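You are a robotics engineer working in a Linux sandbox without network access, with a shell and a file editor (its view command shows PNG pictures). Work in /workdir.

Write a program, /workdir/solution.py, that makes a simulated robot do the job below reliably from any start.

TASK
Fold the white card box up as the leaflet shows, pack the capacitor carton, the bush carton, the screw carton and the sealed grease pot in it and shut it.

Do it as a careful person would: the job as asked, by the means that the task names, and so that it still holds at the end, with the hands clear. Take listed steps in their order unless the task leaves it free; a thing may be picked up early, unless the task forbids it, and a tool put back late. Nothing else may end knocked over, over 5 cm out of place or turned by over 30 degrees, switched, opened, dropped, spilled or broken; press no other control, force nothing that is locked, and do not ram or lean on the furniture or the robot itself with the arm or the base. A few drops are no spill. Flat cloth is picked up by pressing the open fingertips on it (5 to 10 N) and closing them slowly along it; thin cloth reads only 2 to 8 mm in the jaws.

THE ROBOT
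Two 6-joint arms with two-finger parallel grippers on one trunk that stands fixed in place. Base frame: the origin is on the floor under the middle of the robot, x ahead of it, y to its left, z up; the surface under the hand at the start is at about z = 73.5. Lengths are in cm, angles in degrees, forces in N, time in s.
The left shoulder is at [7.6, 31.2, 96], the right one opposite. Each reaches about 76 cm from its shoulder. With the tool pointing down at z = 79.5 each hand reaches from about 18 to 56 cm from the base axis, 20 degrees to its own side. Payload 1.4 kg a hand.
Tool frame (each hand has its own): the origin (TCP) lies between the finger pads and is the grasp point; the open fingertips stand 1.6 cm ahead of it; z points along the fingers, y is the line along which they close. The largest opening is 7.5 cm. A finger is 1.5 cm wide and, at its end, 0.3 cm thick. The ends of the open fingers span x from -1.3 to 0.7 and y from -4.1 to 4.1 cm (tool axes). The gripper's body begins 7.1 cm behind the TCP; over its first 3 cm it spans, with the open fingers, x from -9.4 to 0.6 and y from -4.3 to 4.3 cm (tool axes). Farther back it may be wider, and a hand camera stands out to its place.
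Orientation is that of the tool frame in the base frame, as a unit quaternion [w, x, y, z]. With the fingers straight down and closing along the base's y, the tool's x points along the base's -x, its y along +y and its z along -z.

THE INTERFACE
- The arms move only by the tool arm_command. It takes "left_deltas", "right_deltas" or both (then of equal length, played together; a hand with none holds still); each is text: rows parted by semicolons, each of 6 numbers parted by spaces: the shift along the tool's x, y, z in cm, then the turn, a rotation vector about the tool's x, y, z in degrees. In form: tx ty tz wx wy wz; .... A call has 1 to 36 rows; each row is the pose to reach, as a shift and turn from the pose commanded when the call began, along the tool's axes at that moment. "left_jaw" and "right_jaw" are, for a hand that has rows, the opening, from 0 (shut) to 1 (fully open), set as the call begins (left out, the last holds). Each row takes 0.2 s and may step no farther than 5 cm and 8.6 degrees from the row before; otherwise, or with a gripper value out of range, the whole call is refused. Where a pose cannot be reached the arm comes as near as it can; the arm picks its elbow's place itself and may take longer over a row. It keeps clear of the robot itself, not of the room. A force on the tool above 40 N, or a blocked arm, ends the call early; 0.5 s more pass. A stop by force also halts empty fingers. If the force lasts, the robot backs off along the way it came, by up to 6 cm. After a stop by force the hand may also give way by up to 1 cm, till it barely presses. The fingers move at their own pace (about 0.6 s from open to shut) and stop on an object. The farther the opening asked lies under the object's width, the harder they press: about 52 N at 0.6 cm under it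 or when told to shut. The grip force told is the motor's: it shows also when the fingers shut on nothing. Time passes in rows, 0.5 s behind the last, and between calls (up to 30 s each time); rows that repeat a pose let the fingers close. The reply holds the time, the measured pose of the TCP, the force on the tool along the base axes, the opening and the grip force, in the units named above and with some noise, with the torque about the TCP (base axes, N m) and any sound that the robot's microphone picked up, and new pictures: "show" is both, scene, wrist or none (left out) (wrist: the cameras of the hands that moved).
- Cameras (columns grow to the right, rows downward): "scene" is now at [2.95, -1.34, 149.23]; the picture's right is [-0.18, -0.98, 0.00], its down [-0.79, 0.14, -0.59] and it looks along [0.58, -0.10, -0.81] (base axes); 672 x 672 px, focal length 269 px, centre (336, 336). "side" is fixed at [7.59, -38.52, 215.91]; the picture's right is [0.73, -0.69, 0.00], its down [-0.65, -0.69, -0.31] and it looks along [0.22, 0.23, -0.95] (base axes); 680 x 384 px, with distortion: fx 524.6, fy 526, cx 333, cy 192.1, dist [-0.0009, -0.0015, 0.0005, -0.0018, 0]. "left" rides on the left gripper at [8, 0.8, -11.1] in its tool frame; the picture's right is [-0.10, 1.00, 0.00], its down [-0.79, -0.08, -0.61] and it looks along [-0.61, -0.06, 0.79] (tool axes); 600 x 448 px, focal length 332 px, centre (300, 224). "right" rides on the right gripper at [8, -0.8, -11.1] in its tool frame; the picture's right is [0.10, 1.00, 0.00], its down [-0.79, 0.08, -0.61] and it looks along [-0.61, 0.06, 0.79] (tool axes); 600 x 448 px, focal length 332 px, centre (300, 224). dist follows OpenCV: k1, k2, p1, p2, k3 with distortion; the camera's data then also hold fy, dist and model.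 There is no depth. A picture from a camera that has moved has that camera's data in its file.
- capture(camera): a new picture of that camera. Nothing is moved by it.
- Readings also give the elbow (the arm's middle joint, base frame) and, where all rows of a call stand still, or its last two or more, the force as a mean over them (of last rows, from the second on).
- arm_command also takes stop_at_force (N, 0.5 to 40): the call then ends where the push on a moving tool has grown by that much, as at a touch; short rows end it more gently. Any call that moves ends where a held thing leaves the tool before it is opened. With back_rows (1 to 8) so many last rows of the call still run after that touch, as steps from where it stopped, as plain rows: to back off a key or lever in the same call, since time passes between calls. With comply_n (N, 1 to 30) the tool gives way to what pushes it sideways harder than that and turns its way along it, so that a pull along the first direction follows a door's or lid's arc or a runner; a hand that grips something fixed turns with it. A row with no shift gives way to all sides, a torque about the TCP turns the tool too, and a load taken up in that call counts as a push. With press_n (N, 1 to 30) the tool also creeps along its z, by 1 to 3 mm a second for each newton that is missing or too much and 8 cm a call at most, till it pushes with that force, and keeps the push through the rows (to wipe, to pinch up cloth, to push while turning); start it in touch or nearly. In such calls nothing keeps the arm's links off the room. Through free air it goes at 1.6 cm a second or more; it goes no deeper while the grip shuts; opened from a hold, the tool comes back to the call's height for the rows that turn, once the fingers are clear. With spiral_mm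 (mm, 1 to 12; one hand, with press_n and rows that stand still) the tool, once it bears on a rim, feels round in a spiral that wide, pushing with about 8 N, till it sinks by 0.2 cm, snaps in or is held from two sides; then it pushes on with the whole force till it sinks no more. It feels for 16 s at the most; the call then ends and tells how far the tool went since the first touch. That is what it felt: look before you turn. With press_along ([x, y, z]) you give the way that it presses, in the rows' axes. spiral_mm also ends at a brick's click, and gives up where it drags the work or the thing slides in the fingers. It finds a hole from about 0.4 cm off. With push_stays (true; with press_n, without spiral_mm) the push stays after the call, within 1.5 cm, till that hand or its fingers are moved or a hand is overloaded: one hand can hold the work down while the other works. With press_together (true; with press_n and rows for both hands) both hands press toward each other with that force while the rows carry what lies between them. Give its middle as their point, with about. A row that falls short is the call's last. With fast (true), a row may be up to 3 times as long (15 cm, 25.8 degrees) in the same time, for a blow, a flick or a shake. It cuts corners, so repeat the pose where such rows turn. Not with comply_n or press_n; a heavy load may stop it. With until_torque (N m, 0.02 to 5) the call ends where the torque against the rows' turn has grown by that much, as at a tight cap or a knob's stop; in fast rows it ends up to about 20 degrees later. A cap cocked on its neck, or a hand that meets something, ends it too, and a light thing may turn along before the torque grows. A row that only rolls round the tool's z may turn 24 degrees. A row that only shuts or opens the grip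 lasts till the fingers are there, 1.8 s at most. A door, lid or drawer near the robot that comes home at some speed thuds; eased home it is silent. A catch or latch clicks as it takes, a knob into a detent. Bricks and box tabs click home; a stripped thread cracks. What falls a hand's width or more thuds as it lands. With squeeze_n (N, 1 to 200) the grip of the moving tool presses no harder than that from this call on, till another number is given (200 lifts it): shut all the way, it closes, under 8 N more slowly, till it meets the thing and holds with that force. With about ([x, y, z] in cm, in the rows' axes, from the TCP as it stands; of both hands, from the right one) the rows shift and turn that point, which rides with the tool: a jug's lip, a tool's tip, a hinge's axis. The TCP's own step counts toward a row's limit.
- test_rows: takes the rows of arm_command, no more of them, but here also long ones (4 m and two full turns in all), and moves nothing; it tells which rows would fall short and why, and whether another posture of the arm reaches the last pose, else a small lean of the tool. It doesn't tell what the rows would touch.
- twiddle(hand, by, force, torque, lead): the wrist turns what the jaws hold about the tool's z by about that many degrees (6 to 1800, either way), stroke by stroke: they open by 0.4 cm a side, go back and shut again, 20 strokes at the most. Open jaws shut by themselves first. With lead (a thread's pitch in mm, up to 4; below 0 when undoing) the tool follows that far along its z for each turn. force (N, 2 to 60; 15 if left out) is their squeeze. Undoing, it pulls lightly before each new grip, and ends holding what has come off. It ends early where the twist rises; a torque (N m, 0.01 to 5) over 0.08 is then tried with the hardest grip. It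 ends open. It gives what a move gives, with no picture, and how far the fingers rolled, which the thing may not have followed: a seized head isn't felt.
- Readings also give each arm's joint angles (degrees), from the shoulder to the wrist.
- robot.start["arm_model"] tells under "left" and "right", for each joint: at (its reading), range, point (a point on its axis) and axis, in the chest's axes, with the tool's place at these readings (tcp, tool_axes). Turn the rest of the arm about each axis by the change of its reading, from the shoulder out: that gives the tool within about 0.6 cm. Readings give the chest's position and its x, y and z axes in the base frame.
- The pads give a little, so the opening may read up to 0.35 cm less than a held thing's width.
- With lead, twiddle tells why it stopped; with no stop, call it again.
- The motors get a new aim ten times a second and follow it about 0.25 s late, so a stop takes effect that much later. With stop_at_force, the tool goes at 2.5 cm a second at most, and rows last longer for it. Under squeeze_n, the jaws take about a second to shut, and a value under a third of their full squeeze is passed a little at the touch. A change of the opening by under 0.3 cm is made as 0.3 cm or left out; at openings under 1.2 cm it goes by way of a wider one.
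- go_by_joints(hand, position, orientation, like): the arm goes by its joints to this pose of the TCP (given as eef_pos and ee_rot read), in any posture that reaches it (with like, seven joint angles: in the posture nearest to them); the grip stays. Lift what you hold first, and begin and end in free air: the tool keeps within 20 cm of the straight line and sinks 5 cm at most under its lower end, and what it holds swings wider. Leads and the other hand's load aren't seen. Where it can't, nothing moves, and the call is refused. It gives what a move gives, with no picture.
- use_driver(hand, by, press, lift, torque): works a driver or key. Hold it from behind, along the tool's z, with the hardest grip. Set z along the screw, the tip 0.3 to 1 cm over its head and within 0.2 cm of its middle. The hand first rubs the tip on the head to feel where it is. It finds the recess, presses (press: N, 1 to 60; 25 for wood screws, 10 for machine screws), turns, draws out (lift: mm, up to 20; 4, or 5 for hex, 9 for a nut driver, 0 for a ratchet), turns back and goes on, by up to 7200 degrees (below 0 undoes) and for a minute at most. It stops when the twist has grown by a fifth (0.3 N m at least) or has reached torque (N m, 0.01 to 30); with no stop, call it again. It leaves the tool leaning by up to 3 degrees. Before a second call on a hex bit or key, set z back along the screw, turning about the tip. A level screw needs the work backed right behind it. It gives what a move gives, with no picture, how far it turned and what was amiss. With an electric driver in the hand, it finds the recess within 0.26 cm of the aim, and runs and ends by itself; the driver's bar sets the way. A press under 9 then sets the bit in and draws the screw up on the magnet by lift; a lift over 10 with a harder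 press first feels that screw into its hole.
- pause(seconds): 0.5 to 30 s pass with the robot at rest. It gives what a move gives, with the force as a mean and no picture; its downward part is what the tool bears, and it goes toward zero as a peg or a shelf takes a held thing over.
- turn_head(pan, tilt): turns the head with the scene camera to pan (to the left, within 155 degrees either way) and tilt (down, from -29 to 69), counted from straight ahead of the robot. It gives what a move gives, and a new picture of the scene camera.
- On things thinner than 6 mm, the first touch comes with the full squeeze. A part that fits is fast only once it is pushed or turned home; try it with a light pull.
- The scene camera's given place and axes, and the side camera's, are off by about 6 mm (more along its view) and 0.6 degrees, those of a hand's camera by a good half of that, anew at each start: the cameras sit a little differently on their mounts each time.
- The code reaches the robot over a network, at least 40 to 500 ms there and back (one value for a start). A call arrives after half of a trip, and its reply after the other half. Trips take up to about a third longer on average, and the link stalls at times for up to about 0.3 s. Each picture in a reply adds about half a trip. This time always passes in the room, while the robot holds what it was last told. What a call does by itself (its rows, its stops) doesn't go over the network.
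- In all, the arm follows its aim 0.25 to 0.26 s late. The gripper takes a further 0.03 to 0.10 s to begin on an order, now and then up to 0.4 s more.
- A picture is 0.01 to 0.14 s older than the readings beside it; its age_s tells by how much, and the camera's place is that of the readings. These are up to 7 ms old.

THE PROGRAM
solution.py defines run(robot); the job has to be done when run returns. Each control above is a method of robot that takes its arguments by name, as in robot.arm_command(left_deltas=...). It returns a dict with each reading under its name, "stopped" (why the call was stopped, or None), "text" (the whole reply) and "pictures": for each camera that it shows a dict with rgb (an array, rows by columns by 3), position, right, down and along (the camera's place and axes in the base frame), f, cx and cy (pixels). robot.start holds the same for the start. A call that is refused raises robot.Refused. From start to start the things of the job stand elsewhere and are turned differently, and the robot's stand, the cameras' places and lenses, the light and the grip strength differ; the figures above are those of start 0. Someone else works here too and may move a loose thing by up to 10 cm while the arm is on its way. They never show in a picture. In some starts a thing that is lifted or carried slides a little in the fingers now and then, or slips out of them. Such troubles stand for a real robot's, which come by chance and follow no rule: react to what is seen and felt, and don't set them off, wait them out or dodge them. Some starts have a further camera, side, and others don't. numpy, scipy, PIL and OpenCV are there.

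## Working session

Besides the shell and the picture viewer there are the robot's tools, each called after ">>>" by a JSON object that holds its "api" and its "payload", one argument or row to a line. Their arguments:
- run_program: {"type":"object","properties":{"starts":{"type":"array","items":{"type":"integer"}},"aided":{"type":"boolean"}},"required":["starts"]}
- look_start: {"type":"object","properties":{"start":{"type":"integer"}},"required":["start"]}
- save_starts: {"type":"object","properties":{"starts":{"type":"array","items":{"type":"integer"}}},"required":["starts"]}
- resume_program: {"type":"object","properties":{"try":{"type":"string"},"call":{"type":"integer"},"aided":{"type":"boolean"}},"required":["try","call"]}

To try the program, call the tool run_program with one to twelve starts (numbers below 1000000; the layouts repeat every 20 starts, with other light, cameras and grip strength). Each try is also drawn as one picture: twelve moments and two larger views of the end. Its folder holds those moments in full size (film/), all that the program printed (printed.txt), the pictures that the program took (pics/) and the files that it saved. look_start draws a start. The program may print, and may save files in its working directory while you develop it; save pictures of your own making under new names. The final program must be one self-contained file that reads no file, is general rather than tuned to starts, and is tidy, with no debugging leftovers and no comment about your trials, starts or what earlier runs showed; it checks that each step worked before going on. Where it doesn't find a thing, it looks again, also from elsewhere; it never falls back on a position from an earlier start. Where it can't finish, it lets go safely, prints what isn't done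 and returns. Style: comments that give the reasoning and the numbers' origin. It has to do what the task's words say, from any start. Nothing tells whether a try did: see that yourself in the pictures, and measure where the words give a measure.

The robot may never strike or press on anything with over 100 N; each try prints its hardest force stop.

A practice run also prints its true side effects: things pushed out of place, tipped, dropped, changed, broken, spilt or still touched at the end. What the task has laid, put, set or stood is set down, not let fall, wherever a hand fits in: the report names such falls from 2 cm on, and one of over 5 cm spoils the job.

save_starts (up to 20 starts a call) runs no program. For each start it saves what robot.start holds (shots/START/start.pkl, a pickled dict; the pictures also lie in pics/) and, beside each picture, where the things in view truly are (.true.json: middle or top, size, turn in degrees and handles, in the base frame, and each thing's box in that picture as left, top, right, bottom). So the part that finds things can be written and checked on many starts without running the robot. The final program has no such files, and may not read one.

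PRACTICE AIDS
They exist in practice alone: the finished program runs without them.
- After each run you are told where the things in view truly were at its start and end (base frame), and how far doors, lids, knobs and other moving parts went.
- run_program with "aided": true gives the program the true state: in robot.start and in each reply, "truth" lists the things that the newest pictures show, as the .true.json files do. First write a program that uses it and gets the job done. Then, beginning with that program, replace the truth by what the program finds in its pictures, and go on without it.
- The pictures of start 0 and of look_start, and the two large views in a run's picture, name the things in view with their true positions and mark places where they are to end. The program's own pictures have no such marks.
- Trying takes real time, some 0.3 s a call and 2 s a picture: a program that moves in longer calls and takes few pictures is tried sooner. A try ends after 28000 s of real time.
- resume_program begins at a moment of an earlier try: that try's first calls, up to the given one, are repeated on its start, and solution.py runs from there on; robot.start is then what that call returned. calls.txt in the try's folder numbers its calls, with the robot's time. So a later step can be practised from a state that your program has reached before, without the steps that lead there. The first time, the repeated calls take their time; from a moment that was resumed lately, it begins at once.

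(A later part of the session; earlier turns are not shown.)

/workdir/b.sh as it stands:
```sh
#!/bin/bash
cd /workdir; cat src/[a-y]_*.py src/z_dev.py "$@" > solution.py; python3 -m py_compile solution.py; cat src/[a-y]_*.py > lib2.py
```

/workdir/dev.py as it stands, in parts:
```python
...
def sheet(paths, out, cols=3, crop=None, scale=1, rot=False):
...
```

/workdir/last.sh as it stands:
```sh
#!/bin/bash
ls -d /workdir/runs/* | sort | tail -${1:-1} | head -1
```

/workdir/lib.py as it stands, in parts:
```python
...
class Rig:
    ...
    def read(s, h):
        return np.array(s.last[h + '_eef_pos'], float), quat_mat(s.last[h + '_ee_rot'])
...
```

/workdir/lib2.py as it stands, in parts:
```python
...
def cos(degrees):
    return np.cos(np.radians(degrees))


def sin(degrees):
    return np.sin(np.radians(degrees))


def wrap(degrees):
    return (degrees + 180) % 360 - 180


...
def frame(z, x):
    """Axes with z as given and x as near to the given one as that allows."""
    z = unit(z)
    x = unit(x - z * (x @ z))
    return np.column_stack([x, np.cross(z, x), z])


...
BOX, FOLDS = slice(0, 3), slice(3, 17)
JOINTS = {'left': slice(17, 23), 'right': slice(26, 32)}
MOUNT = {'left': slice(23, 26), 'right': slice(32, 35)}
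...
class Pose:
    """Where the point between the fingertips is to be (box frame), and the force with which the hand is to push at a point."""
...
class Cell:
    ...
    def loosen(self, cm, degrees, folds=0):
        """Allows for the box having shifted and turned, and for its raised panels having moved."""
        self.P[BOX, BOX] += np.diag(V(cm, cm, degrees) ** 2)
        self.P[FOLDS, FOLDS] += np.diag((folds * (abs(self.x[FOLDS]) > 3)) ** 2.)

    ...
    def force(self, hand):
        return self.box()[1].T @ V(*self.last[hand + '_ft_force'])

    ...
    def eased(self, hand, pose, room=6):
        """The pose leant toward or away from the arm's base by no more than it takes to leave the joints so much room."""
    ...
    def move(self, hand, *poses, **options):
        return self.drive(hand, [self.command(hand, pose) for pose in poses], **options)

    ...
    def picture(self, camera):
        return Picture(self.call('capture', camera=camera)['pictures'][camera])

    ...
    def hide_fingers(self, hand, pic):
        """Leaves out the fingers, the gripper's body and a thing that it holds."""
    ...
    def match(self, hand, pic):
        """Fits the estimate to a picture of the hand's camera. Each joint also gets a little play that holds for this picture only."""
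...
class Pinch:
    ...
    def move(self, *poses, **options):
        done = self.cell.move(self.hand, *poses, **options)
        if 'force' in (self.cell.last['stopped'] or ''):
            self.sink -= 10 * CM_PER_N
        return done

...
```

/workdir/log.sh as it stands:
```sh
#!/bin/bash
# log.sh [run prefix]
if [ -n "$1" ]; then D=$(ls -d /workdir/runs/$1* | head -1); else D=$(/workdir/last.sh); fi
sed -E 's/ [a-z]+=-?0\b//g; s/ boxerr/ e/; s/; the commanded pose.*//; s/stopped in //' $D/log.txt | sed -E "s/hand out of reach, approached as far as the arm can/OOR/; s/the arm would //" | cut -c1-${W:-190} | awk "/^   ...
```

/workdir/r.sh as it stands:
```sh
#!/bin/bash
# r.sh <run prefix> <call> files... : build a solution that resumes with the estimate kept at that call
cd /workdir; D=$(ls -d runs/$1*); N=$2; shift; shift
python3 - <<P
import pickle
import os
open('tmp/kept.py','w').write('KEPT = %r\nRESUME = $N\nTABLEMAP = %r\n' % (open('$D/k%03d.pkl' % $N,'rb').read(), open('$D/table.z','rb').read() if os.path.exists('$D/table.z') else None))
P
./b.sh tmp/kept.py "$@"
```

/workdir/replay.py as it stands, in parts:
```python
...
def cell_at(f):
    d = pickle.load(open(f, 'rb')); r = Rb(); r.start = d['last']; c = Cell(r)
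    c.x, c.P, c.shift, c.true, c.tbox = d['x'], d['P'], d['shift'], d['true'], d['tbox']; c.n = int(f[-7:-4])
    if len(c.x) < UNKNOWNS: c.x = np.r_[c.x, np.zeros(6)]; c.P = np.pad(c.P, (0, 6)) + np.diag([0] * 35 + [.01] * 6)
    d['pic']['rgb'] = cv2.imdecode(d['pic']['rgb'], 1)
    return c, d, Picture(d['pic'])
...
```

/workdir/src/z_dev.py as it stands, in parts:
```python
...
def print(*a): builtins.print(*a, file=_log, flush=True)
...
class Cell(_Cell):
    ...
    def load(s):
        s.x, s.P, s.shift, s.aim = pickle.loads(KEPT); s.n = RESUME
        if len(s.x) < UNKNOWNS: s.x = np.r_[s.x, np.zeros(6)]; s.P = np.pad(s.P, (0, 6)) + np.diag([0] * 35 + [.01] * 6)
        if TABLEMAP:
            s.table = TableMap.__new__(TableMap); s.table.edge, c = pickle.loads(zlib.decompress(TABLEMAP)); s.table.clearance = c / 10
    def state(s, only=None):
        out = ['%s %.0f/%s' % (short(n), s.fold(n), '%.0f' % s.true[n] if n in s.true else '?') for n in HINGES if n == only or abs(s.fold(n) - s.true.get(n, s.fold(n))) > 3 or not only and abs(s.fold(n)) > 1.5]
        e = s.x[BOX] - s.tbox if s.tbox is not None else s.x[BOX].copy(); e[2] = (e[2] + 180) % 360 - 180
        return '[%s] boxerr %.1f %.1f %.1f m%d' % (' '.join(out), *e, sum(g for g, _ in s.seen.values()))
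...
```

```bash
cd /workdir; W=190 ./log.sh 095_start116 | tail -32; echo; W=170 ./log.sh 095_start117 | head -50
```

```text
92 place [ 44. -18. 165.] off [  3.19   0.6  -12.77]
92 wall grip ('far', np.float64(84.04767079112725), 1, -0.3) room 16
100 place [ 44. -18. 165.] off [ 0.06 -0.13 -0.92]
100 pinch near room 18
107 level -1.8 share 0.39 short -2 sink 0.16
111 near ok +1 (30, 37) 2.1 [near 15/16 ff 0/-5 fb 0/-5] e 0.1 -0.0 -0.0 m132
119 near ok +1 (42, 42) 1.5 [near 27/28 ff 0/-5 fb 0/-5] e 0.0 0.0 0.0 m126
128 near ok +1 (43, 43) 1.4 [near 34/35 ff 0/-5 fb 0/-5] e -0.0 0.0 -0.2 m130
137 near ok +1 (43, 43) 1.3 [near 43/43 ff 0/-5 fb 0/-5] e 0.0 0.1 -0.3 m134
146 near ok +1 (42, 43) 1.3 [near 55/55 ff 0/-5 fb 0/-5] e -0.1 0.1 -0.4 m137
156 near ok +1 (34, 34) 1.9 [near 69/67 ff 0/-5 fb 0/-5] e -0.0 0.0 -0.5 m127
   ! 168 row 3 (right hand): the held thing left the tool
   ! 170 row 3 (right hand): the held thing left the tool
173 near ok +1 (28, 28) 1.4 [near 80/79 ff 0/-5 fb 0/-5] e -0.1 -0.2 -0.6 m140
187 near ok +1 (33, 33) 1.3 [near 84/84 nf 0/-5 nb 0/-5 ff 0/-5 fb 0/-5] e -0.0 -0.1 -0.9 m132
===== 187 the ears [near 84/84 nf 0/-5 nb 0/-5 far 84/84 ff 0/-5 fb 0/-5] e -0.0 -0.1 -0.9 m132
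187 place [ 40.7 -19.5 180. ] off [-6.07 -0.18 18.86]
187 wall grip ('near', np.float64(84.14875174341975), -1, 0) room 18
195 place [ 40.7 -19.5 180. ] off [-0.    0.08  0.68]
198 approach: look failed [near 84/84 nf 0/-5 nb 0/-5 far 83/84 ff 0/-5 fb 0/-5] e 0.0 0.0 -0.7 m53
203 survey [ 40.5  -18.5  179.32] 0.9582367 edge 29.5
Trouble with the ears: the box does not look as it should
===== 208 the ears [near 84/84 nf 0/-5 nb 0/-5 far 83/84 ff 0/-5 fb 0/-5] e -0.2 1.1 -0.7 m44
211 place [ 40.7 -19.5 180. ] off [0.02 0.04 0.67]
214 approach: look failed [near 84/84 nf 0/-5 nb 0/-5 far 83/84 ff 0/-5 fb 0/-5] e -0.0 0.1 -0.7 m46
219 survey [ 40.5  -18.5  179.33] 0.95781565 edge 29.5
Trouble with the ears: the box does not look as it should
===== 224 the ears [near 84/84 nf 0/-5 nb 0/-5 far 83/84 ff 0/-5 fb 0/-5] e -0.2 1.1 -0.7 m49
227 place [ 40.7 -19.5 180. ] off [ 0.03 -0.03  0.51]
230 approach: look failed [near 84/84 nf 0/-5 nb 0/-5 far 83/84 ff 0/-5 fb 0/-5] e -0.0 0.1 -0.5 m52
235 survey [ 40.5  -18.5  179.49] 0.96154743 edge 29.5
Trouble with the ears: the box does not look as it should

===== 0 finding the card [] e -33.2 7.6 -175.0 m0
3 survey [ 33.5  -7.5 175. ] 0.8961472 edge 22.0
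===== 3 the side walls [] e 0.3 0.1 0.0 m0
5 cal right True [-0.59 -0.51  1.16] [ 0.03  0.   -0.09 -2.47  2.04 -0.16] [] e 1.0 2.2 -1.3 m153
5 place [ 36.   -20.   173.66] off [  1.81 -14.56   0.  ]
16 place [ 35.5 -20.  171.5] off [ 0.33 -2.04  0.  ]
19 cal left True [-0.33 -0.25  0.41] [ 0.12 -0.16 -0.05 -1.32 -2.18 -0.29] [] e 0.8 0.2 0.6 m294
20 place [ 35.  -20.5 171.6] off [ 0.01 -2.18  0.  ]
20 pinch far room 20
28 level -1.8 share 0.93 short -1 sink -0.39
   ! 30 row 6 (right hand): the force on the tool passed its limit at 45 N (the reading []
32 far ok +1 (27, 27) 2.0 [far 9/8] e 0.0 1.2 0.6 m143
   ! 38 row 3 (right hand): the force on the tool passed its limit at 43 N (the reading []
40 far ok +1 (28, 28) 1.7 [far 9/8] e 0.1 1.1 -0.2 m141
   ! 48 row 3 (right hand): the force on the tool passed its limit at 50 N (the reading []
50 far ok +1 (27, 27) 2.0 [far 17/16] e 0.1 1.1 0.3 m143
   ! 56 row 3 (right hand): the force on the tool passed its limit at 43 N (the reading []
58 far ok +1 (29, 29) 2.3 [far 17/16] e 0.1 1.1 0.6 m139
   ! 63 row 3 (right hand): the force on the tool passed its limit at 45 N (the reading []
   ! 64 row 4 (right hand): the force on the tool passed its limit at 42 N (the reading []
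65 far ok +1 (41, 41) 1.2 [far 16/16] e 0.3 0.9 0.1 m97
   ! 71 row 3 (right hand): the force on the tool passed its limit at 43 N (the reading []
73 far ok +1 (31, 31) 3.4 [far 18/17] e 0.1 1.2 -0.6 m139
   ! 80 row 3 (right hand): the force on the tool passed its limit at 42 N (the reading []
82 far ok +1 (29, 29) 2.4 [far 18/18] e 0.0 1.1 -0.3 m138
   ! 91 row 3 (right hand): the force on the tool passed its limit at 46 N (the reading []
93 far ok +1 (40, 40) 1.2 [far 23/23] e 0.1 1.1 -0.6 m146
   ! 101 row 2 (right hand): the force on the tool passed its limit at 48 N (the reading []
105 far ok +3 (44, 44) 1.9 [far 18/23] e 0.9 0.2 0.0 m129
   ! 111 row 3 (right hand): the force on the tool passed its limit at 44 N (the reading []
   ! 112 row 3 (right hand): the force on the tool passed its limit at 43 N (the reading []
113 far ok +1 (44, 44) 1.3 [far 23/23] e 0.3 0.6 0.2 m96
   ! 121 row 3 (right hand): the force on the tool passed its limit at 46 N (the reading []
   ! 122 row 3 (right hand): the force on the tool passed its limit at 44 N (the reading []
123 far ok +1 (42, 42) 1.2 [far 23/23] e 0.4 1.0 0.0 m97
   ! 131 row 3 (right hand): the force on the tool passed its limit at 46 N (the reading []
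133 far ok +1 (40, 40) 1.2 [far 24/24] e 0.1 1.0 -0.6 m149
Trouble with the side walls: the far panel does not stay up
===== 134 the side walls [far 24/24] e 0.1 1.0 -0.6 m149
136 place [ 35.   -21.5  174.47] off [ 3.22 -2.65  0.  ]
148 place [ 35.  -21.  172.9] off [1.14 0.09 0.  ]
148 pinch far room 20
   ! 155 row 3 (right hand): the force on the tool passed its limit at 43 N (the reading []
```

```bash
cd /workdir; W=190 ./log.sh 095_start120 | tail -32
```

```text
130 near ok +1 (21, 40) 1.4 [near 29/29 ff 0/-5 fb 0/-4] e -0.2 0.2 -0.6 m103
139 near ok +1 (39, 41) 1.4 [near 36/36 ff 0/-5 fb 0/-4] e -0.1 0.2 -0.7 m123
148 near ok +1 (42, 42) 1.3 [near 46/46 ff 0/-5 fb 0/-4] e -0.1 0.2 -0.6 m129
159 near ok +1 (33, 35) 2.5 [near 67/66 ff 0/-5 fb 0/-4] e -0.1 0.3 -0.6 m117
169 near ok +1 (33, 34) 2.3 [near 70/71 ff 0/-5 fb 0/-4] e -0.1 0.2 -0.6 m118
   ! 182 row 3 (right hand): the held thing left the tool
186 near ok +1 (29, 30) 1.5 [near 82/80 ff 0/-5 fb 0/-4] e -0.4 0.2 -0.5 m118
   ! 196 row 3 (right hand): the held thing left the tool
   ! 198 row 3 (right hand): the held thing left the tool
201 near ok +1 (25, 27) 1.7 [near 83/81 ff 0/-5 fb 0/-4] e -0.3 0.2 -0.1 m115
===== 201 the ears [near 83/81 far 80/82 ff 0/-5 fb 0/-4] e -0.3 0.2 -0.1 m115
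201 place [ 40.7 -19.5 180. ] off [-7.58  0.52 20.09]
201 wall grip ('near', np.float64(82.62183849124351), -1, 0) room 17
209 place [ 40.7 -19.5 180. ] off [0.08 0.43 0.37]
214 pin left [-2.27 -2.73 20.7 ] [ 2.52 -7.85 -0.14]
234 pin left [-0.48 -3.3  16.8 ] [  3.33 -18.46  -0.17]
   ! 237 row 23 (left hand): the force on the tool passed its limit at 40 N (the reading []
Trouble with the ears: the hand was held up at the near front ear
   ! 239  ['heard: thud']
===== 239 the ears [near 77/80 nf 0/63 nb 91/89 far 77/76 ff 0/-5 fb 90/89] e 5.3 -5.1 89.8 m56
246 survey [ 10.   -51.5  100.76] 0.5381183 edge 10.0
   ! 247  ['right OOR: row 8 (row 8: joint 4 at its end (1 is at the shoulder); short by 0.5 cm and 3.0 degrees)']
   ! 248  ['right OOR: row 2 (row 2: joint 4 at its end (1 is at the shoulder); short by 0.9 cm and 6.0 degrees)']
   ! 249  ['right OOR: row 1 (row 1: joint 4 at its end (1 is at the shoulder); short by 0.1 cm and 4.0 degrees)']
Trouble with the ears: the right hand cannot get to where it is needed
   ! 250  ['right OOR: row 4 (row 4: joint 4 at its end (1 is at the shoulder); short by 1.3 cm and 0.0 degrees)']
===== 250 the ears [near 77/80 nf 0/63 nb 91/89 far 77/76 ff 0/-5 fb 90/89] e -25.2 -36.2 10.8 m12
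   ! 251  ['right OOR: row 1 (row 1: joint 4 at its end (1 is at the shoulder); short by 0.2 cm and 4.0 degrees)']
   ! 252  ['right OOR: row 1 (row 1: joint 4 at its end (1 is at the shoulder); short by 0.1 cm and 4.0 degrees)']
   ! 253  ['right OOR: row 1 (row 1: joint 4 at its end (1 is at the shoulder); short by 0.2 cm and 4.0 degrees)']
Trouble with the ears: the right hand cannot get to where it is needed
   ! 254  ['right OOR: row 4 (row 4: joint 4 at its end (1 is at the shoulder); short by 1.4 cm and 0.0 degrees)']
```

```bash
cd /workdir; W=190 ./log.sh 095_start116 | head -12;  python3 -c "
import dev,glob
print([f[-8:] for f in sorted(glob.glob('runs/095_start116/v*.jpg'))][-14:])
dev.sheet(['runs/095_start116/v%03d.jpg'%n for n in (198,201,205,207)],'tmp/a.png',cols=2,scale=1)"
```

```text
===== 0 finding the card [] e -44.9 8.2 -177.0 m0
3 survey [ 45.  -7. 176.] 0.9382681 edge 29.5
===== 3 the side walls [] e 0.1 1.2 -1.0 m0
5 cal right False [0. 0. 0.] [-0.01  0.01  0.25  2.75  0.83  0.23] [] e 0.3 0.3 -0.6 m218
7 cal right True [ 0.12 -0.15 -0.06] [-0.01 -0.05  0.21  2.74  0.84  0.08] [] e 0.3 0.2 -0.5 m155
7 place [ 42.   -20.   176.48] off [ -3.2  -12.01   0.  ]
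18 place [ 42.   -20.   176.78] off [-0.08 -2.79  0.  ]
21 cal left True [ 0.25 -0.09 -0.12] [ 0.07 -0.47 -0.67 -7.    0.47 -0.67] [] e -1.6 -1.2 -1.7 m187
22 place [ 42.   -20.   175.33] off [ 1.64 -1.47  0.  ]
30 place [ 42.   -20.   176.17] off [-1.03 -1.96  0.  ]
30 pinch far room 20
36 level -1.8 share 0.92 short 2 sink 0.00
['v198.jpg', 'v201.jpg', 'v205.jpg', 'v207.jpg', 'v211.jpg', 'v214.jpg', 'v217.jpg', 'v221.jpg', 'v223.jpg', 'v227.jpg', 'v230.jpg', 'v233.jpg', 'v237.jpg', 'v239.jpg']
```

View /workdir/tmp/a.png

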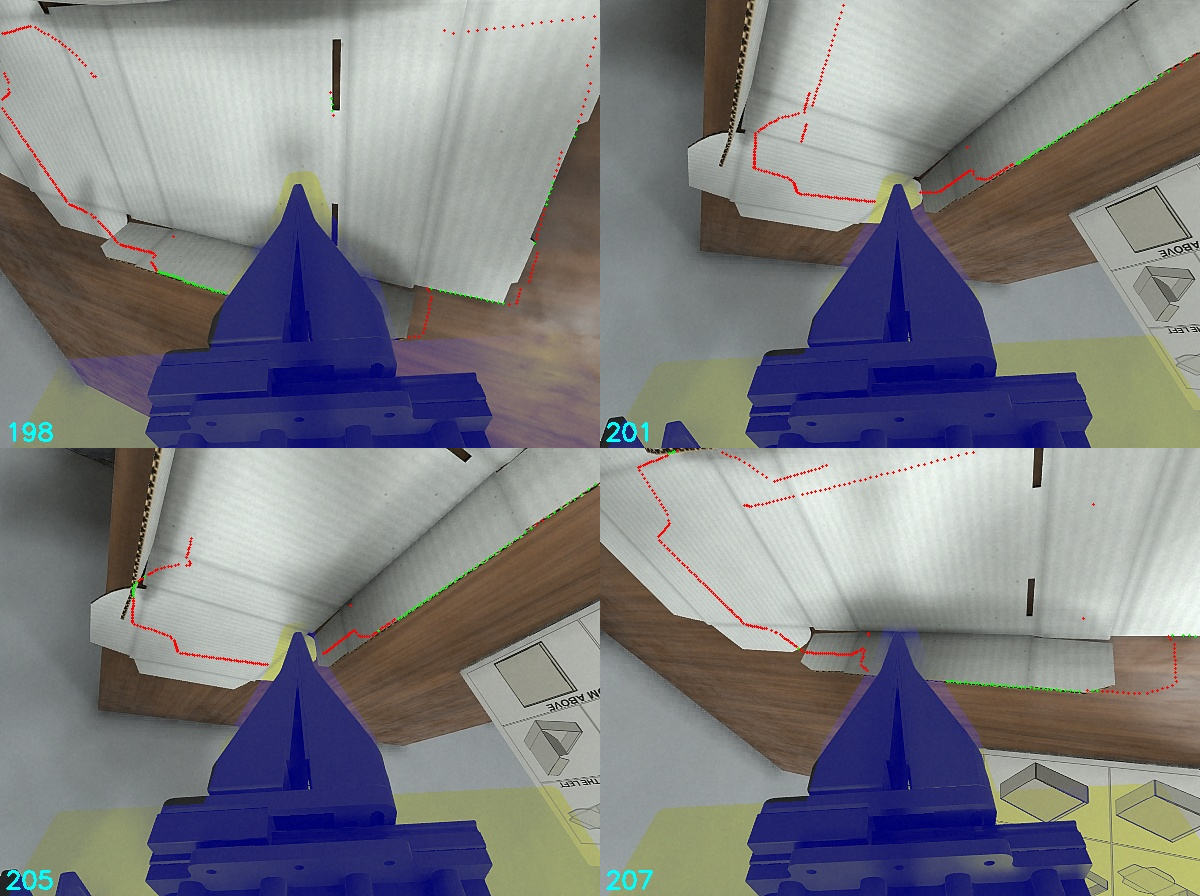

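```bash
cd /workdir; ls runs/095_start117/pics | head -12 | tr '\n' ' '; python3 -c "
import dev,glob
dev.sheet(['runs/095_start116/v018.jpg','runs/095_start116/v021.jpg','runs/095_start117/v005.jpg','runs/095_start117/v019.jpg'],'tmp/a.png',cols=2,scale=1)"; tail -42 runs/095_start120/forces.txt | head -28; sed -n '228,240p' runs/095_start120/calls.txt; ls runs/095_start120/film
```

```text
000_left.json 000_left.png 000_right.json 000_right.png 000_scene.json 000_scene.png 000_side.json 000_side.png 004_scene.json 004_scene.png 006_right.json 006_right.png 202 r tip [10.23  0.06  7.77] F [3. 4. 0.] gap 4.31 grip 0
204 r tip [ 9.62 -0.16  3.4 ] F [-0.  0.  2.] gap 4.00 grip 0
205 r tip [ 9.52 -0.15  3.32] F [-1. -1.  0.] gap 0.25 grip 22
206 r tip [9.53 0.11 3.33] F [1. 1. 2.] gap 0.25 grip 18
207 r tip [10.22  0.02  7.66] F [ 2.  2. -2.] gap 2.94 grip 0
208 r tip [ 3.95  2.   12.11] F [ 4.  1. -0.] gap 7.50 grip 0
210 r tip [ 0.15 16.12  9.91] F [ 4. -0.  0.] gap 7.50 grip 0
211 l tip [ 2.03 -7.05  8.64] F [-4.  4.  0.] gap 0.00 grip 35
213 l tip [ 2.02 -7.29  2.84] F [-1.  1.  1.] gap 0.00 grip 35
214 l tip [ 2.52 -7.85 -0.14] F [-2. -3. 21.] gap 0.00 grip 35
215 r tip [ 9.8  12.62  7.47] F [-0.  0.  2.] gap 6.01 grip 0
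217 r tip [ 3.33 12.04  7.27] F [-1. -1. -3.] gap 6.01 grip 0
218 r tip [9.37 5.57 2.44] F [-4.  2. -2.] gap 6.01 grip 0
219 r tip [9.33 5.56 2.41] F [3. 0. 1.] gap 1.05 grip 1
220 r tip [9.28 7.94 7.79] F [ 0. -0. -3.] gap 6.01 grip 0
221 r tip [-9.75 12.6   7.44] F [ 1. -0.  1.] gap 6.01 grip 0
223 r tip [-3.33 12.02  7.04] F [ 1. -1. -2.] gap 6.01 grip 0
224 r tip [-9.26  5.7   2.46] F [8. 2. 2.] gap 6.01 grip 1
225 r tip [-9.16  5.62  2.38] F [-3. -0. -1.] gap 1.05 grip 0
226 r tip [-9.28  7.92  7.65] F [-3. -0. -2.] gap 6.01 grip 0
227 r tip [ 0.34 15.9  10.  ] F [ 3. -1. -2.] gap 6.01 grip 0
228 l tip [ 2.05 -7.34  1.86] F [-4.  3. -1.] gap 0.00 grip 35
229 r tip [-0.22 15.97 10.21] F [ 4. -1.  0.] gap 6.01 grip 0
230 l tip [  2.89 -17.99   8.52] F [0. 1. 2.] gap 0.00 grip 36
232 l tip [  2.7  -18.02   2.79] F [ 2. -1.  2.] gap 0.00 grip 35
233 l tip [  3.29 -18.48  -0.13] F [-1. -2. 14.] gap 0.00 grip 35
234 l tip [  3.33 -18.46  -0.17] F [-0. -3. 17.] gap 0.00 grip 35
235 r tip [  9.73 -13.18   7.45] F [4. 4. 1.] gap 3.94 grip 0
228 396.9 s arm_command
229 398.0 s arm_command
230 400.8 s arm_command
231 400.9 s capture
232 402.2 s arm_command
233 404.9 s arm_command
234 405.7 s arm_command
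235 410.3 s arm_command
236 410.4 s capture
237 416.0 s arm_command
238 418.6 s arm_command
239 420.8 s arm_command
240 426.1 s arm_command
00_0s.png
01_23s.png
02_50s.png
03_76s.png
04_100s.png
05_128s.png
06_171s.png
07_214s.png
08_266s.png
09_332s.png
10_416s.png
11_447s.png
```

View /workdir/tmp/a.png

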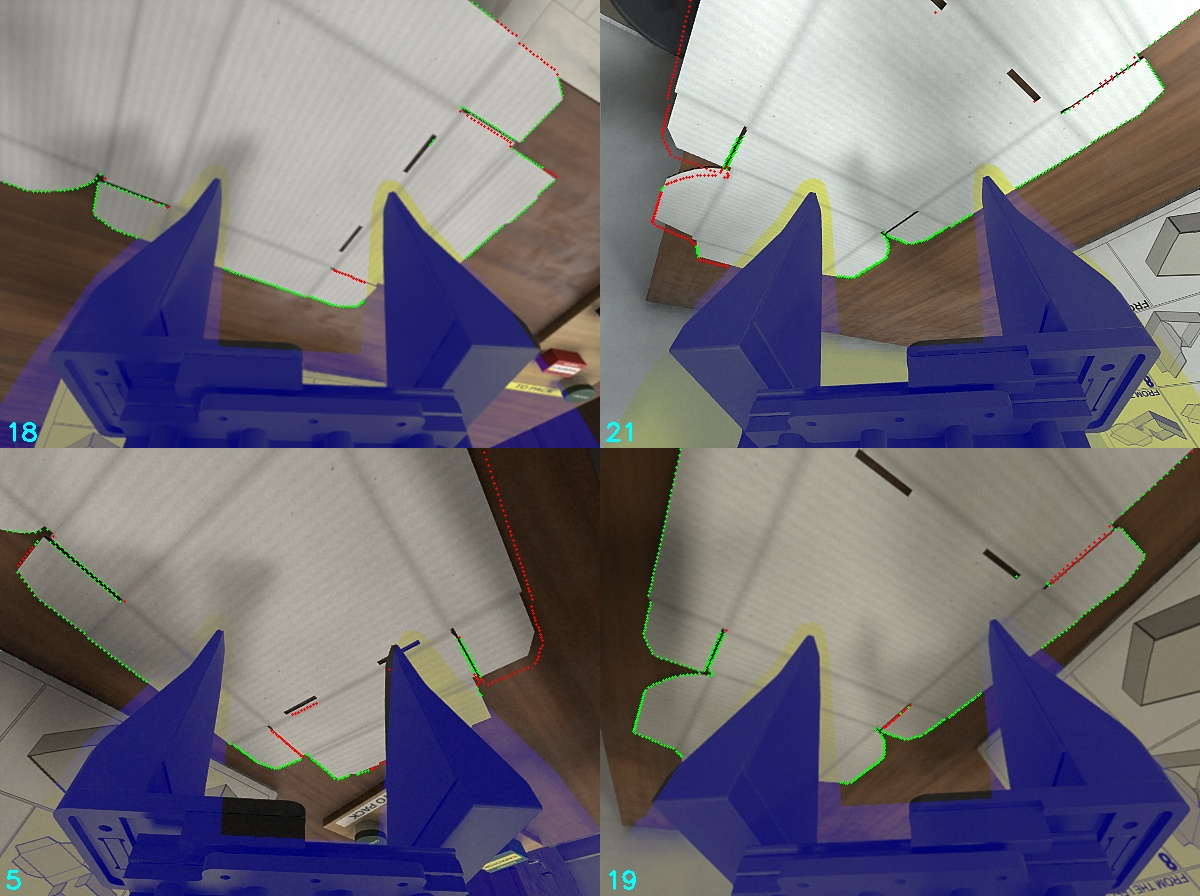

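```bash
cd /workdir; grep -E "^23[5-9]|^240" runs/095_start120/forces.txt; cat runs/095_start120/printed.txt | head; python3 -c "
import dev,glob,cv2
print(cv2.imread('runs/095_start120/film/10_416s.png').shape)
dev.sheet(['runs/095_start120/v231.jpg','runs/095_start120/v236.jpg','runs/095_start120/film/09_332s.png','runs/095_start120/film/10_416s.png'],'tmp/a.png',cols=2,scale=1)"; W=190 ./log.sh 095_start120 | head -10
```

```text
235 r tip [  9.73 -13.18   7.45] F [4. 4. 1.] gap 3.94 grip 0
237 r tip [  4.12 -11.85   4.92] F [1. 0. 1.] gap 3.94 grip 0
238 l tip [  3.01 -21.01   6.92] F [-1.  1. -4.] gap 2.01 grip 0
239 r tip [ 4.49 -9.9  10.38] F [ 1. -2. -2.] gap 5.95 grip 0
240 l tip [ 12.91 -68.58  23.9 ] F [ 2.  2. -2.] gap 2.01 grip 0
(400, 640, 3)
===== 0 finding the card [] e -50.9 21.1 -151.0 m0
2 survey [ 52. -20. 150.] 0.95190793 edge 30.0
===== 2 the side walls [] e 1.1 1.1 -1.0 m0
4 cal right True [-0.34  0.26 -0.2 ] [-0.03 -0.06 -0.13 -1.35 -1.89  0.27] [] e 0.0 0.3 -0.6 m195
4 place [ 42.   -20.   150.43] off [-8.92  0.84  0.  ]
14 place [ 42.   -20.   153.94] off [-1.54  0.52  0.  ]
17 cal left True [0.2  0.14 0.07] [ 0.02  0.16  0.34  3.51  0.92 -1.31] [] e -0.1 -0.1 -0.6 m170
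18 place [ 42.   -20.   153.38] off [-1.54  0.62  0.  ]
26 place [ 42.   -20.   154.13] off [-0.82  0.16  0.  ]
26 pinch far room 20
```

View /workdir/tmp/a.png

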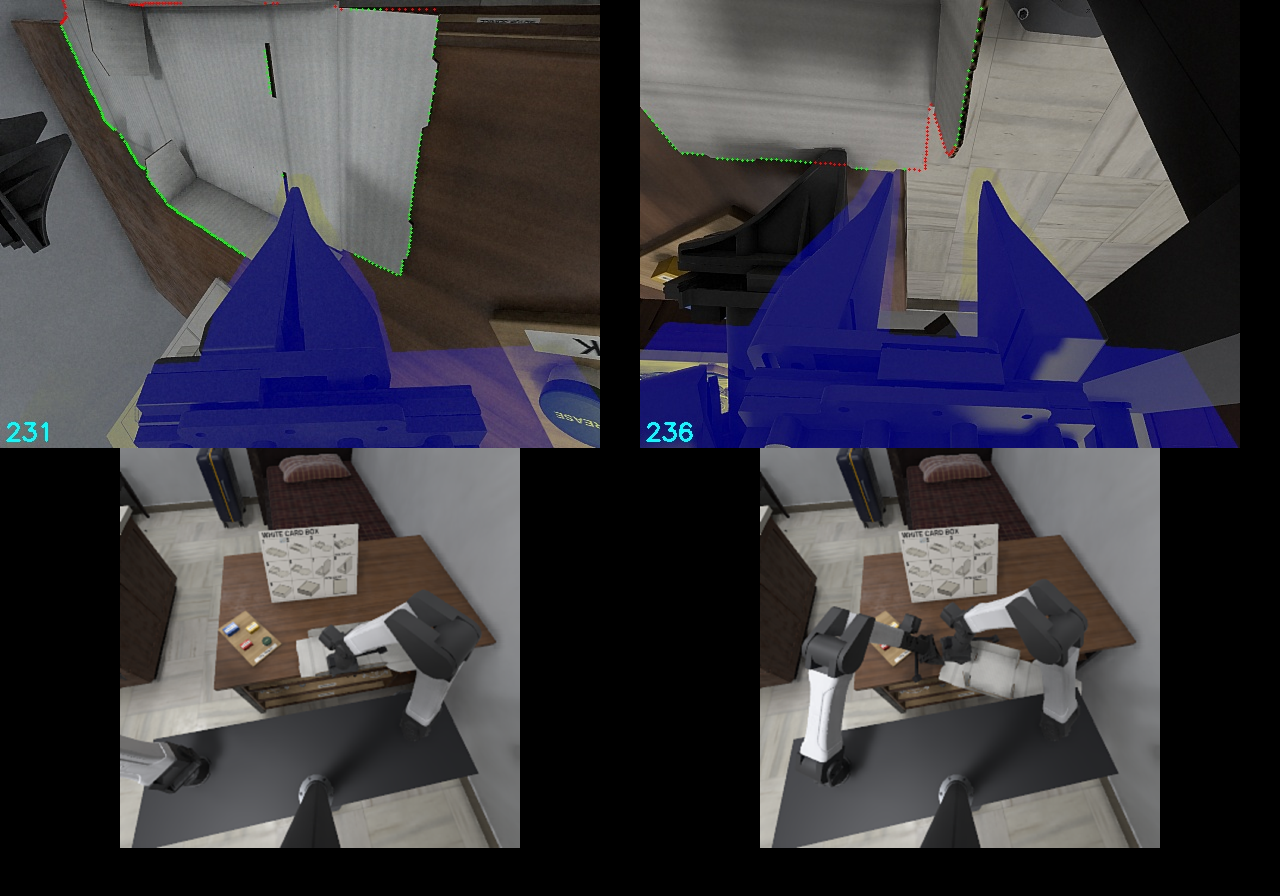

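```bash
cd /workdir; cat > exp/ear120.py <<'E'
def run(robot):
    cell = Cell(robot); cell.load(); cell.allow = 5; hand = 'right'
    out, along = X, -Y
    gap, slant, first = 4, .36, -24
    R = frame(-Z + slant * along, -along)
    def pose(finger, angle, radius, height, hinge=9.4):
        tip = (out * (hinge - radius * sin(angle) - finger * gap / 2) + Z * height + along * (8.33 + radius * cos(angle) + slant * max(3.5 - height, 0)))
        return cell.eased(hand, Pose(tip, R), 8)
    way = [pose(1, first, 5.4, 1.1), *[pose(1, angle, 4.6 - angle / 200, 1.1) for angle in np.linspace(0, 105, 10)],
              pose(1, 90, 4.4, 1.5), pose(1, 50, 4.6, 2), pose(1, 45, 4.7, 4.7), pose(1, 40, 4.8, 7.5)]
    print(cell.state())
    for k, p in enumerate(way):
        ok = cell.move(hand, p, step=1.5)
        if k in (0, 5, 8, 10, 11, 12, 13, 14): cell.picture('left')
        print(cell.n, k, ok, 'R', cell.pose('right').tip, cell.pose('right').R[:, 2], cell.force('right').round(), 'L', cell.pose('left').tip, cell.force('left').round(), (cell.tbox - cell.x[BOX]).round(1), cell.true.get('near front'), cell.true.get('near'))
        if not ok: break
E
./r.sh 095_start120 236 exp/ear120.py
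```

```text
(no output)
```

>>> {"api": "resume_program", "payload": {
  "try": "095_start120",
  "call": 236,
  "aided": true
}}

```text
start 120: the program ran to its end; ended at 424 s after 23 calls; force stops 0; side effects: kitbox inner is still touched; picture: runs/096_start120/film.png
truly, at the start (base frame, cm): white card box middle [50.9, -21.1, 73.6], turned 151.0 degrees; capacitor carton middle [58.8, 26.7, 75.8], turned -54.0 degrees; white card box inside top [50.8, -21.2, 73.8], turned 151.0 degrees; bush carton middle [58.0, 17.5, 75.7], turned -54.0 degrees; screw carton middle [49.8, 20.3, 75.6], turned -54.0 degrees; sealed grease pot middle [49.8, 11.7, 75.7], turned -54.0 degrees; white card box right side middle [40.6, -15.3, 73.6], turned to 0.0 degrees (shut 90.0, open 0.0); white card box right back ear middle [35.1, -25.1, 73.6], turned to 0.0 degrees (shut 90.0, open 0.0); white card box right front ear middle [46.1, -5.5, 73.6], turned to -0.0 degrees (shut 90.0, open 0.0); white card box right lid wing middle [30.5, -35.4, 73.6], turned to 0.0 degrees (shut 90.0, open 0.0); white card box back wall middle [45.3, -30.9, 73.6], turned to -0.0 degrees (shut 90.0, open 0.0); white card box front wall middle [56.4, -11.2, 73.6], turned to -0.0 degrees (shut 90.0, open 0.0); white card box wall top middle [57.9, -8.6, 73.6], turned to -0.0 degrees (shut 90.0, open 0.0); white card box inner wall middle [59.3, -6.0, 73.6], turned to -0.0 degrees (shut 90.0, open 0.0); white card box lid middle [40.1, -40.4, 73.6], turned to -0.0 degrees (shut 90.0, open 0.0); spares board middle [54.7, 19.5, 74.1], turned -54.0 degrees
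truly, at the end (base frame, cm): white card box middle [40.8, -20.3, 73.7], turned 180.0 degrees; capacitor carton middle [58.8, 26.7, 75.8], turned -54.0 degrees; white card box inside top [40.8, -20.5, 73.8], turned 180.0 degrees; bush carton middle [58.0, 17.5, 75.7], turned -54.0 degrees; screw carton middle [49.8, 20.3, 75.6], turned -54.0 degrees; sealed grease pot middle [49.8, 11.7, 75.7], turned -54.0 degrees; white card box inner wall middle [40.8, -3.0, 73.6], turned to 0.1 degrees (shut 90.0, open 0.0); white card box wall top middle [40.8, -6.0, 73.6], turned to -0.1 degrees (shut 90.0, open 0.0); white card box right front ear middle [33.7, -10.7, 76.8], turned to 65.2 degrees (shut 90.0, open 0.0); white card box front wall middle [40.8, -9.0, 73.7], turned to -0.0 degrees (shut 90.0, open 0.0); white card box right side middle [31.0, -20.3, 76.3], turned to 77.6 degrees (shut 90.0, open 0.0); white card box left front ear middle [50.8, -9.1, 76.2], turned to -4.6 degrees (shut 90.0, open 0.0); white card box left side middle [50.5, -20.3, 76.2], turned to 76.4 degrees (shut 90.0, open 0.0); white card box right back ear middle [33.9, -28.6, 76.9], turned to 90.6 degrees (shut 90.0, open 0.0); white card box left back ear middle [47.7, -28.6, 76.9], turned to 90.3 degrees (shut 90.0, open 0.0); white card box back wall middle [40.7, -31.6, 73.7], turned to -0.0 degrees (shut 90.0, open 0.0)
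truly, parts that move: white card box right side turns from 90 (shut) to 0 (open) degrees: 0 at the start, 0 to 138.9 on the way, 77.6 at the end; white card box right back ear turns from 90 (shut) to 0 (open) degrees: 0 at the start, -8.5 to 169.4 on the way, 90.6 at the end; white card box right front ear turns from 90 (shut) to 0 (open) degrees: -0 at the start, -8.5 to 129.8 on the way, 65.2 at the end; white card box right lid wing turns from 90 (shut) to 0 (open) degrees: 0 at the start, 0 to 0 on the way, 0 at the end; white card box back wall turns from 90 (shut) to 0 (open) degrees: -0 at the start, -0.1 to 0.1 on the way, -0 at the end; white card box front wall turns from 90 (shut) to 0 (open) degrees: -0 at the start, -0.2 to 0.4 on the way, -0 at the end; white card box wall top turns from 90 (shut) to 0 (open) degrees: -0 at the start, -0.1 to -0 on the way, -0.1 at the end; white card box inner wall turns from 90 (shut) to 0 (open) degrees: -0 at the start, -0 to 0.1 on the way, 0.1 at the end
```

```bash
cd /workdir; W=190 ./log.sh; D=$(./last.sh); python3 -c "
import dev,glob
f=sorted(glob.glob('$D/pics/*left.png'));print(f)
dev.sheet(f[-6:],'tmp/a.png',cols=3,scale=.7)"
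```

```text
[near 77/76 nb 91/91 far 77/76 ff 0/-5 fb 90/90] e -0.2 -0.1 -0.2 m0
238 0 True R [  9.67 -14.07   1.1 ] [ 0.   -0.34 -0.94] [2. 2. 3.] L [  3.09 -18.31  -0.07] [-0. -3. 17.] [0.2 0.1 0.2] -1.3 75.9
239 1 True R [  7.77 -13.77   1.03] [ 0.   -0.34 -0.94] [ 3.  0. -1.] L [  3.09 -18.31  -0.07] [-1. -3. 17.] [0.2 0.1 0.2] 2.5 77.9
240 2 True R [  6.92 -13.7    1.04] [ 0.01 -0.34 -0.94] [5. 2. 1.] L [  3.09 -18.31  -0.07] [-1. -4. 16.] [0.2 0.1 0.2] 5.2 85.8
241 3 True R [  6.08 -13.39   1.04] [ 0.01 -0.35 -0.94] [4. 2. 1.] L [  3.1  -18.31  -0.07] [-1. -4. 16.] [0.2 0.1 0.2] 12.3 91.4
242 4 True R [  5.37 -13.03   1.11] [ 0.01 -0.35 -0.94] [ 3. -0. -1.] L [  3.09 -18.3   -0.07] [-0. -4. 16.] [0.2 0.1 0.2] 26.4 91.9
244 5 True R [  4.59 -12.49   1.12] [ 0.01 -0.35 -0.94] [ 4. -0.  1.] L [  3.09 -18.3   -0.07] [-1. -5. 16.] [0.2 0.1 0.2] 45.7 91.9
245 6 True R [  4.   -11.77   1.1 ] [ 0.   -0.35 -0.94] [-1. -3. -1.] L [  3.09 -18.3   -0.07] [-1. -4. 16.] [0.2 0.1 0.2] 64.7 91.9
246 7 True R [  3.7  -10.93   1.07] [ 0.   -0.35 -0.94] [-2. -3.  0.] L [  3.09 -18.3   -0.07] [-0. -5. 17.] [0.2 0.1 0.2] 83.5 91.9
248 8 True R [  3.5  -10.3    1.16] [ 0.01 -0.36 -0.93] [-4. -5. -3.] L [  3.09 -18.28  -0.06] [-0. -4. 16.] [0.3 0.1 0.2] 99.0 91.9
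249 9 True R [ 3.38 -9.56  1.11] [ 0.   -0.36 -0.93] [-3. -3. -1.] L [  3.09 -18.28  -0.06] [-0. -3. 17.] [0.3 0.1 0.2] 116.1 90.7
251 10 True R [ 3.42 -8.77  1.22] [ 0.   -0.36 -0.93] [-2. -3. -2.] L [  3.09 -18.28  -0.06] [-0. -4. 16.] [0.3 0.1 0.2] 129.8 87.3
253 11 True R [ 3.09 -9.25  1.61] [-0.   -0.35 -0.94] [2. 2. 1.] L [  3.09 -18.28  -0.06] [-1. -4. 15.] [0.3 0.1 0.2] 113.8 81.6
255 12 True R [  3.93 -11.93   1.99] [ 0.   -0.35 -0.94] [2. 2. 0.] L [  3.09 -18.28  -0.06] [-0. -3. 17.] [0.3 0.1 0.2] 72.1 77.7
257 13 True R [  4.2  -11.68   4.56] [ 0.01 -0.34 -0.94] [-1. -0. -2.] L [  3.09 -18.28  -0.06] [-1. -3. 16.] [0.3 0.1 0.2] 65.2 77.6
259 14 True R [  4.55 -11.96   7.3 ] [ 0.01 -0.34 -0.94] [ 2.  1. -3.] L [  3.09 -18.28  -0.06] [-1. -3. 16.] [0.3 0.1 0.2] 65.2 77.6
['/workdir/runs/096_start120/pics/280_left.png', '/workdir/runs/096_start120/pics/286_left.png', '/workdir/runs/096_start120/pics/290_left.png', '/workdir/runs/096_start120/pics/293_left.png', '/workdir/runs/096_start120/pics/295_left.png', '/workdir/runs/096_start120/pics/297_left.png', '/workdir/runs/096_start120/pics/299_left.png', '/workdir/runs/096_start120/pics/301_left.png']
```

```bash
cd /workdir; python3 - <<'E'
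s=open('exp/ear120.py').read()
s=s.replace("pose(1, 45, 4.7, 4.7), ","").replace("for k, p in enumerate(way):\n        ok = cell.move(hand, p, step=1.5)","for k, p in enumerate([way]):\n        ok = cell.move(hand, *p, step=1.5); print(cell.last['text'][:900])")
open('exp/ear120b.py','w').write(s)
E
./r.sh 095_start120 236 exp/ear120b.py
```

```text
(no output)
```

>>> {"api": "resume_program", "payload": {
  "try": "095_start120",
  "call": 236,
  "aided": true
}}

```text
start 120: the program ran to its end; ended at 416 s after 2 calls; force stops 0; side effects: kitbox inner is still touched; picture: runs/097_start120/film.png
truly, at the start (base frame, cm): white card box middle [50.9, -21.1, 73.6], turned 151.0 degrees; capacitor carton middle [58.8, 26.7, 75.8], turned -54.0 degrees; white card box inside top [50.8, -21.2, 73.8], turned 151.0 degrees; bush carton middle [58.0, 17.5, 75.7], turned -54.0 degrees; screw carton middle [49.8, 20.3, 75.6], turned -54.0 degrees; sealed grease pot middle [49.8, 11.7, 75.7], turned -54.0 degrees; white card box right side middle [40.6, -15.3, 73.6], turned to 0.0 degrees (shut 90.0, open 0.0); white card box right back ear middle [35.1, -25.1, 73.6], turned to 0.0 degrees (shut 90.0, open 0.0); white card box right front ear middle [46.1, -5.5, 73.6], turned to -0.0 degrees (shut 90.0, open 0.0); white card box right lid wing middle [30.5, -35.4, 73.6], turned to 0.0 degrees (shut 90.0, open 0.0); white card box back wall middle [45.3, -30.9, 73.6], turned to -0.0 degrees (shut 90.0, open 0.0); white card box front wall middle [56.4, -11.2, 73.6], turned to -0.0 degrees (shut 90.0, open 0.0); white card box wall top middle [57.9, -8.6, 73.6], turned to -0.0 degrees (shut 90.0, open 0.0); white card box inner wall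 middle [59.3, -6.0, 73.6], turned to -0.0 degrees (shut 90.0, open 0.0); white card box lid middle [40.1, -40.4, 73.6], turned to -0.0 degrees (shut 90.0, open 0.0); spares board middle [54.7, 19.5, 74.1], turned -54.0 degrees
truly, at the end (base frame, cm): white card box middle [40.7, -20.3, 73.7], turned 180.0 degrees; capacitor carton middle [58.8, 26.7, 75.8], turned -54.0 degrees; white card box inside top [40.7, -20.5, 73.8], turned 180.0 degrees; bush carton middle [58.0, 17.5, 75.7], turned -54.0 degrees; screw carton middle [49.8, 20.3, 75.6], turned -54.0 degrees; sealed grease pot middle [49.8, 11.7, 75.7], turned -54.0 degrees; white card box inner wall middle [40.8, -3.0, 73.6], turned to 0.1 degrees (shut 90.0, open 0.0); white card box wall top middle [40.8, -6.0, 73.6], turned to -0.1 degrees (shut 90.0, open 0.0); white card box right front ear middle [33.7, -10.6, 76.7], turned to 63.5 degrees (shut 90.0, open 0.0); white card box front wall middle [40.8, -9.0, 73.7], turned to -0.0 degrees (shut 90.0, open 0.0); white card box right side middle [31.1, -20.3, 76.3], turned to 79.5 degrees (shut 90.0, open 0.0); white card box left front ear middle [50.8, -9.1, 76.2], turned to -4.6 degrees (shut 90.0, open 0.0); white card box left side middle [50.5, -20.3, 76.2], turned to 76.4 degrees (shut 90.0, open 0.0); white card box right back ear middle [34.0, -28.6, 76.8], turned to 90.6 degrees (shut 90.0, open 0.0); white card box left back ear middle [47.6, -28.6, 76.9], turned to 90.3 degrees (shut 90.0, open 0.0); white card box back wall middle [40.7, -31.6, 73.7], turned to -0.0 degrees (shut 90.0, open 0.0)
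truly, parts that move: white card box right side turns from 90 (shut) to 0 (open) degrees: 0 at the start, 0 to 79.5 on the way, 79.5 at the end; white card box right back ear turns from 90 (shut) to 0 (open) degrees: 0 at the start, 0 to 90.6 on the way, 90.6 at the end; white card box right front ear turns from 90 (shut) to 0 (open) degrees: -0 at the start, -1.3 to 63.5 on the way, 63.5 at the end; white card box right lid wing turns from 90 (shut) to 0 (open) degrees: 0 at the start, 0 to 0 on the way, 0 at the end; white card box back wall turns from 90 (shut) to 0 (open) degrees: -0 at the start, -0 to -0 on the way, -0 at the end; white card box front wall turns from 90 (shut) to 0 (open) degrees: -0 at the start, -0 to -0 on the way, -0 at the end; white card box wall top turns from 90 (shut) to 0 (open) degrees: -0 at the start, -0.1 to -0 on the way, -0.1 at the end; white card box inner wall turns from 90 (shut) to 0 (open) degrees: -0 at the start, -0 to 0.1 on the way, 0.1 at the end
```

```bash
cd /workdir; W=400 ./log.sh
```

```text
[near 77/76 nb 91/91 far 77/76 ff 0/-5 fb 90/90] e -0.2 -0.1 -0.2 m0
clock: 415.6
left_eef_pos: [37.48, -2.1, 74.92]
left_ee_rot: [0.028, 0.028, 0.93, -0.365]
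left_ft_force: [0.7, 3.6, 17.0]
left_wrist_torque: [0.01, 0.11, -0.01]
left_opening: 0.0
left_gripper_force: 34.8
left_joint angles: [30.6, 48.4, 0.0, 106.1, -1.6, 55.3, 35.7]
left_elbow: [24.69, 18.91, 113.48]
right_eef_pos: [36.25, -9.0, 82.24]
right_ee_rot: [0.106, -0.696, 0.701, 0.116]
right_ft_force: [0.4, 0.1, -2.1]
right_wrist_torque: [0.07, -0.01, 0.0]
right_opening: 3.94
right_gripper_force: 0.0
right_joint angles: [33.3, 26.2, 0.0, 108.5, 35.8, 74.6, -55.0]
right_elbow: [17.4, -22.5, 119.71]
right joints allow a turn about the tool's z of: [180.0, -60.0]
chest position: [-0.01, 0.02, 95.99]
chest axes: [[1.0, 0.0, 0.0002], [0.0, 1.0, -0.0001], [-0.0002, 0.0001, 1.0]]
head pan, tilt: [-10.1, 60.0]
238 0 True R [  4.35 -11.94   7.32] [ 0.01 -0.35 -0.94] [-0. -0. -2.] L [  3.1  -18.3   -0.06] [-1. -4. 17.] [0.2 0.1 0.2] 63.5 79.5
```

```bash
cd /workdir; ./b.sh; cat > tmp/c116.py <<'E'
import sys; sys.argv=['x','095_start116']
exec(open('/workdir/replay.py').read().split("if __name__")[0])
for seed in range(4):
    RANDOM = np.random.default_rng(seed)
    c,d,pic = cell_at(D+'/s021.pkl'); c.views={}
    c.hide_fingers('left',pic)
    def show(t,r): 
        e=r['x'][BOX]-c.tbox; e[2]=wrap(e[2]); print(t,r['good'],'%.2f'%r['share'],r['x'][JOINTS['left']],r['x'][MOUNT['left']],e)
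    if seed==0: print('prior', c.x[BOX]-c.tbox, np.sqrt(np.diag(c.P))[:3], c.x[JOINTS['right']])
    r=c.match('left',pic); show('tight',r)
    x0,P0=c.x.copy(),c.P.copy()
    c.loosen(2.5,6,5); show('loose',c.match('left',pic))
E
python3 tmp/c116.py
```

```text
prior [ 0.08  0.09 -0.22] [0.29 0.29 1.37] [ 0.01 -0.03  0.22  2.85  0.78  0.08]
tight 94 0.29 [ 0.17 -0.64 -0.64 -6.14 -1.83 -1.31] [-0.09 -0.16 -0.06] [ 0.06 -0.06 -0.81]
loose 187 0.57 [ 0.07 -0.47 -0.67 -7.    0.47 -0.67] [ 0.02 -0.12 -0.02] [-1.64 -1.23 -1.67]
tight 161 0.49 [ 0.44 -0.7  -0.5  -6.3  -1.27 -2.01] [-0.07 -0.21 -0.1 ] [-0.05 -0.06 -0.67]
loose 187 0.57 [ 0.07 -0.48 -0.67 -6.99  0.46 -0.67] [ 0.02 -0.12 -0.02] [-1.64 -1.22 -1.67]
tight 162 0.50 [ 0.35 -0.93 -0.65 -5.98 -0.89 -1.84] [-0.13 -0.27 -0.11] [-0.01 -0.24 -0.66]
loose 168 0.51 [ 0.05 -0.47 -0.71 -7.21 -0.73 -0.19] [-0.02 -0.11 -0.01] [-0.68 -1.17 -2.69]
tight 97 0.30 [ 0.17 -0.65 -0.63 -6.12 -1.8  -1.33] [-0.09 -0.16 -0.06] [ 0.06 -0.06 -0.81]
loose 31 0.09 [ 0.01  0.02  0.17  1.72 -0.85  0.11] [-0.03  0.01 -0.  ] [-0.37 -0.95 -0.11]
```

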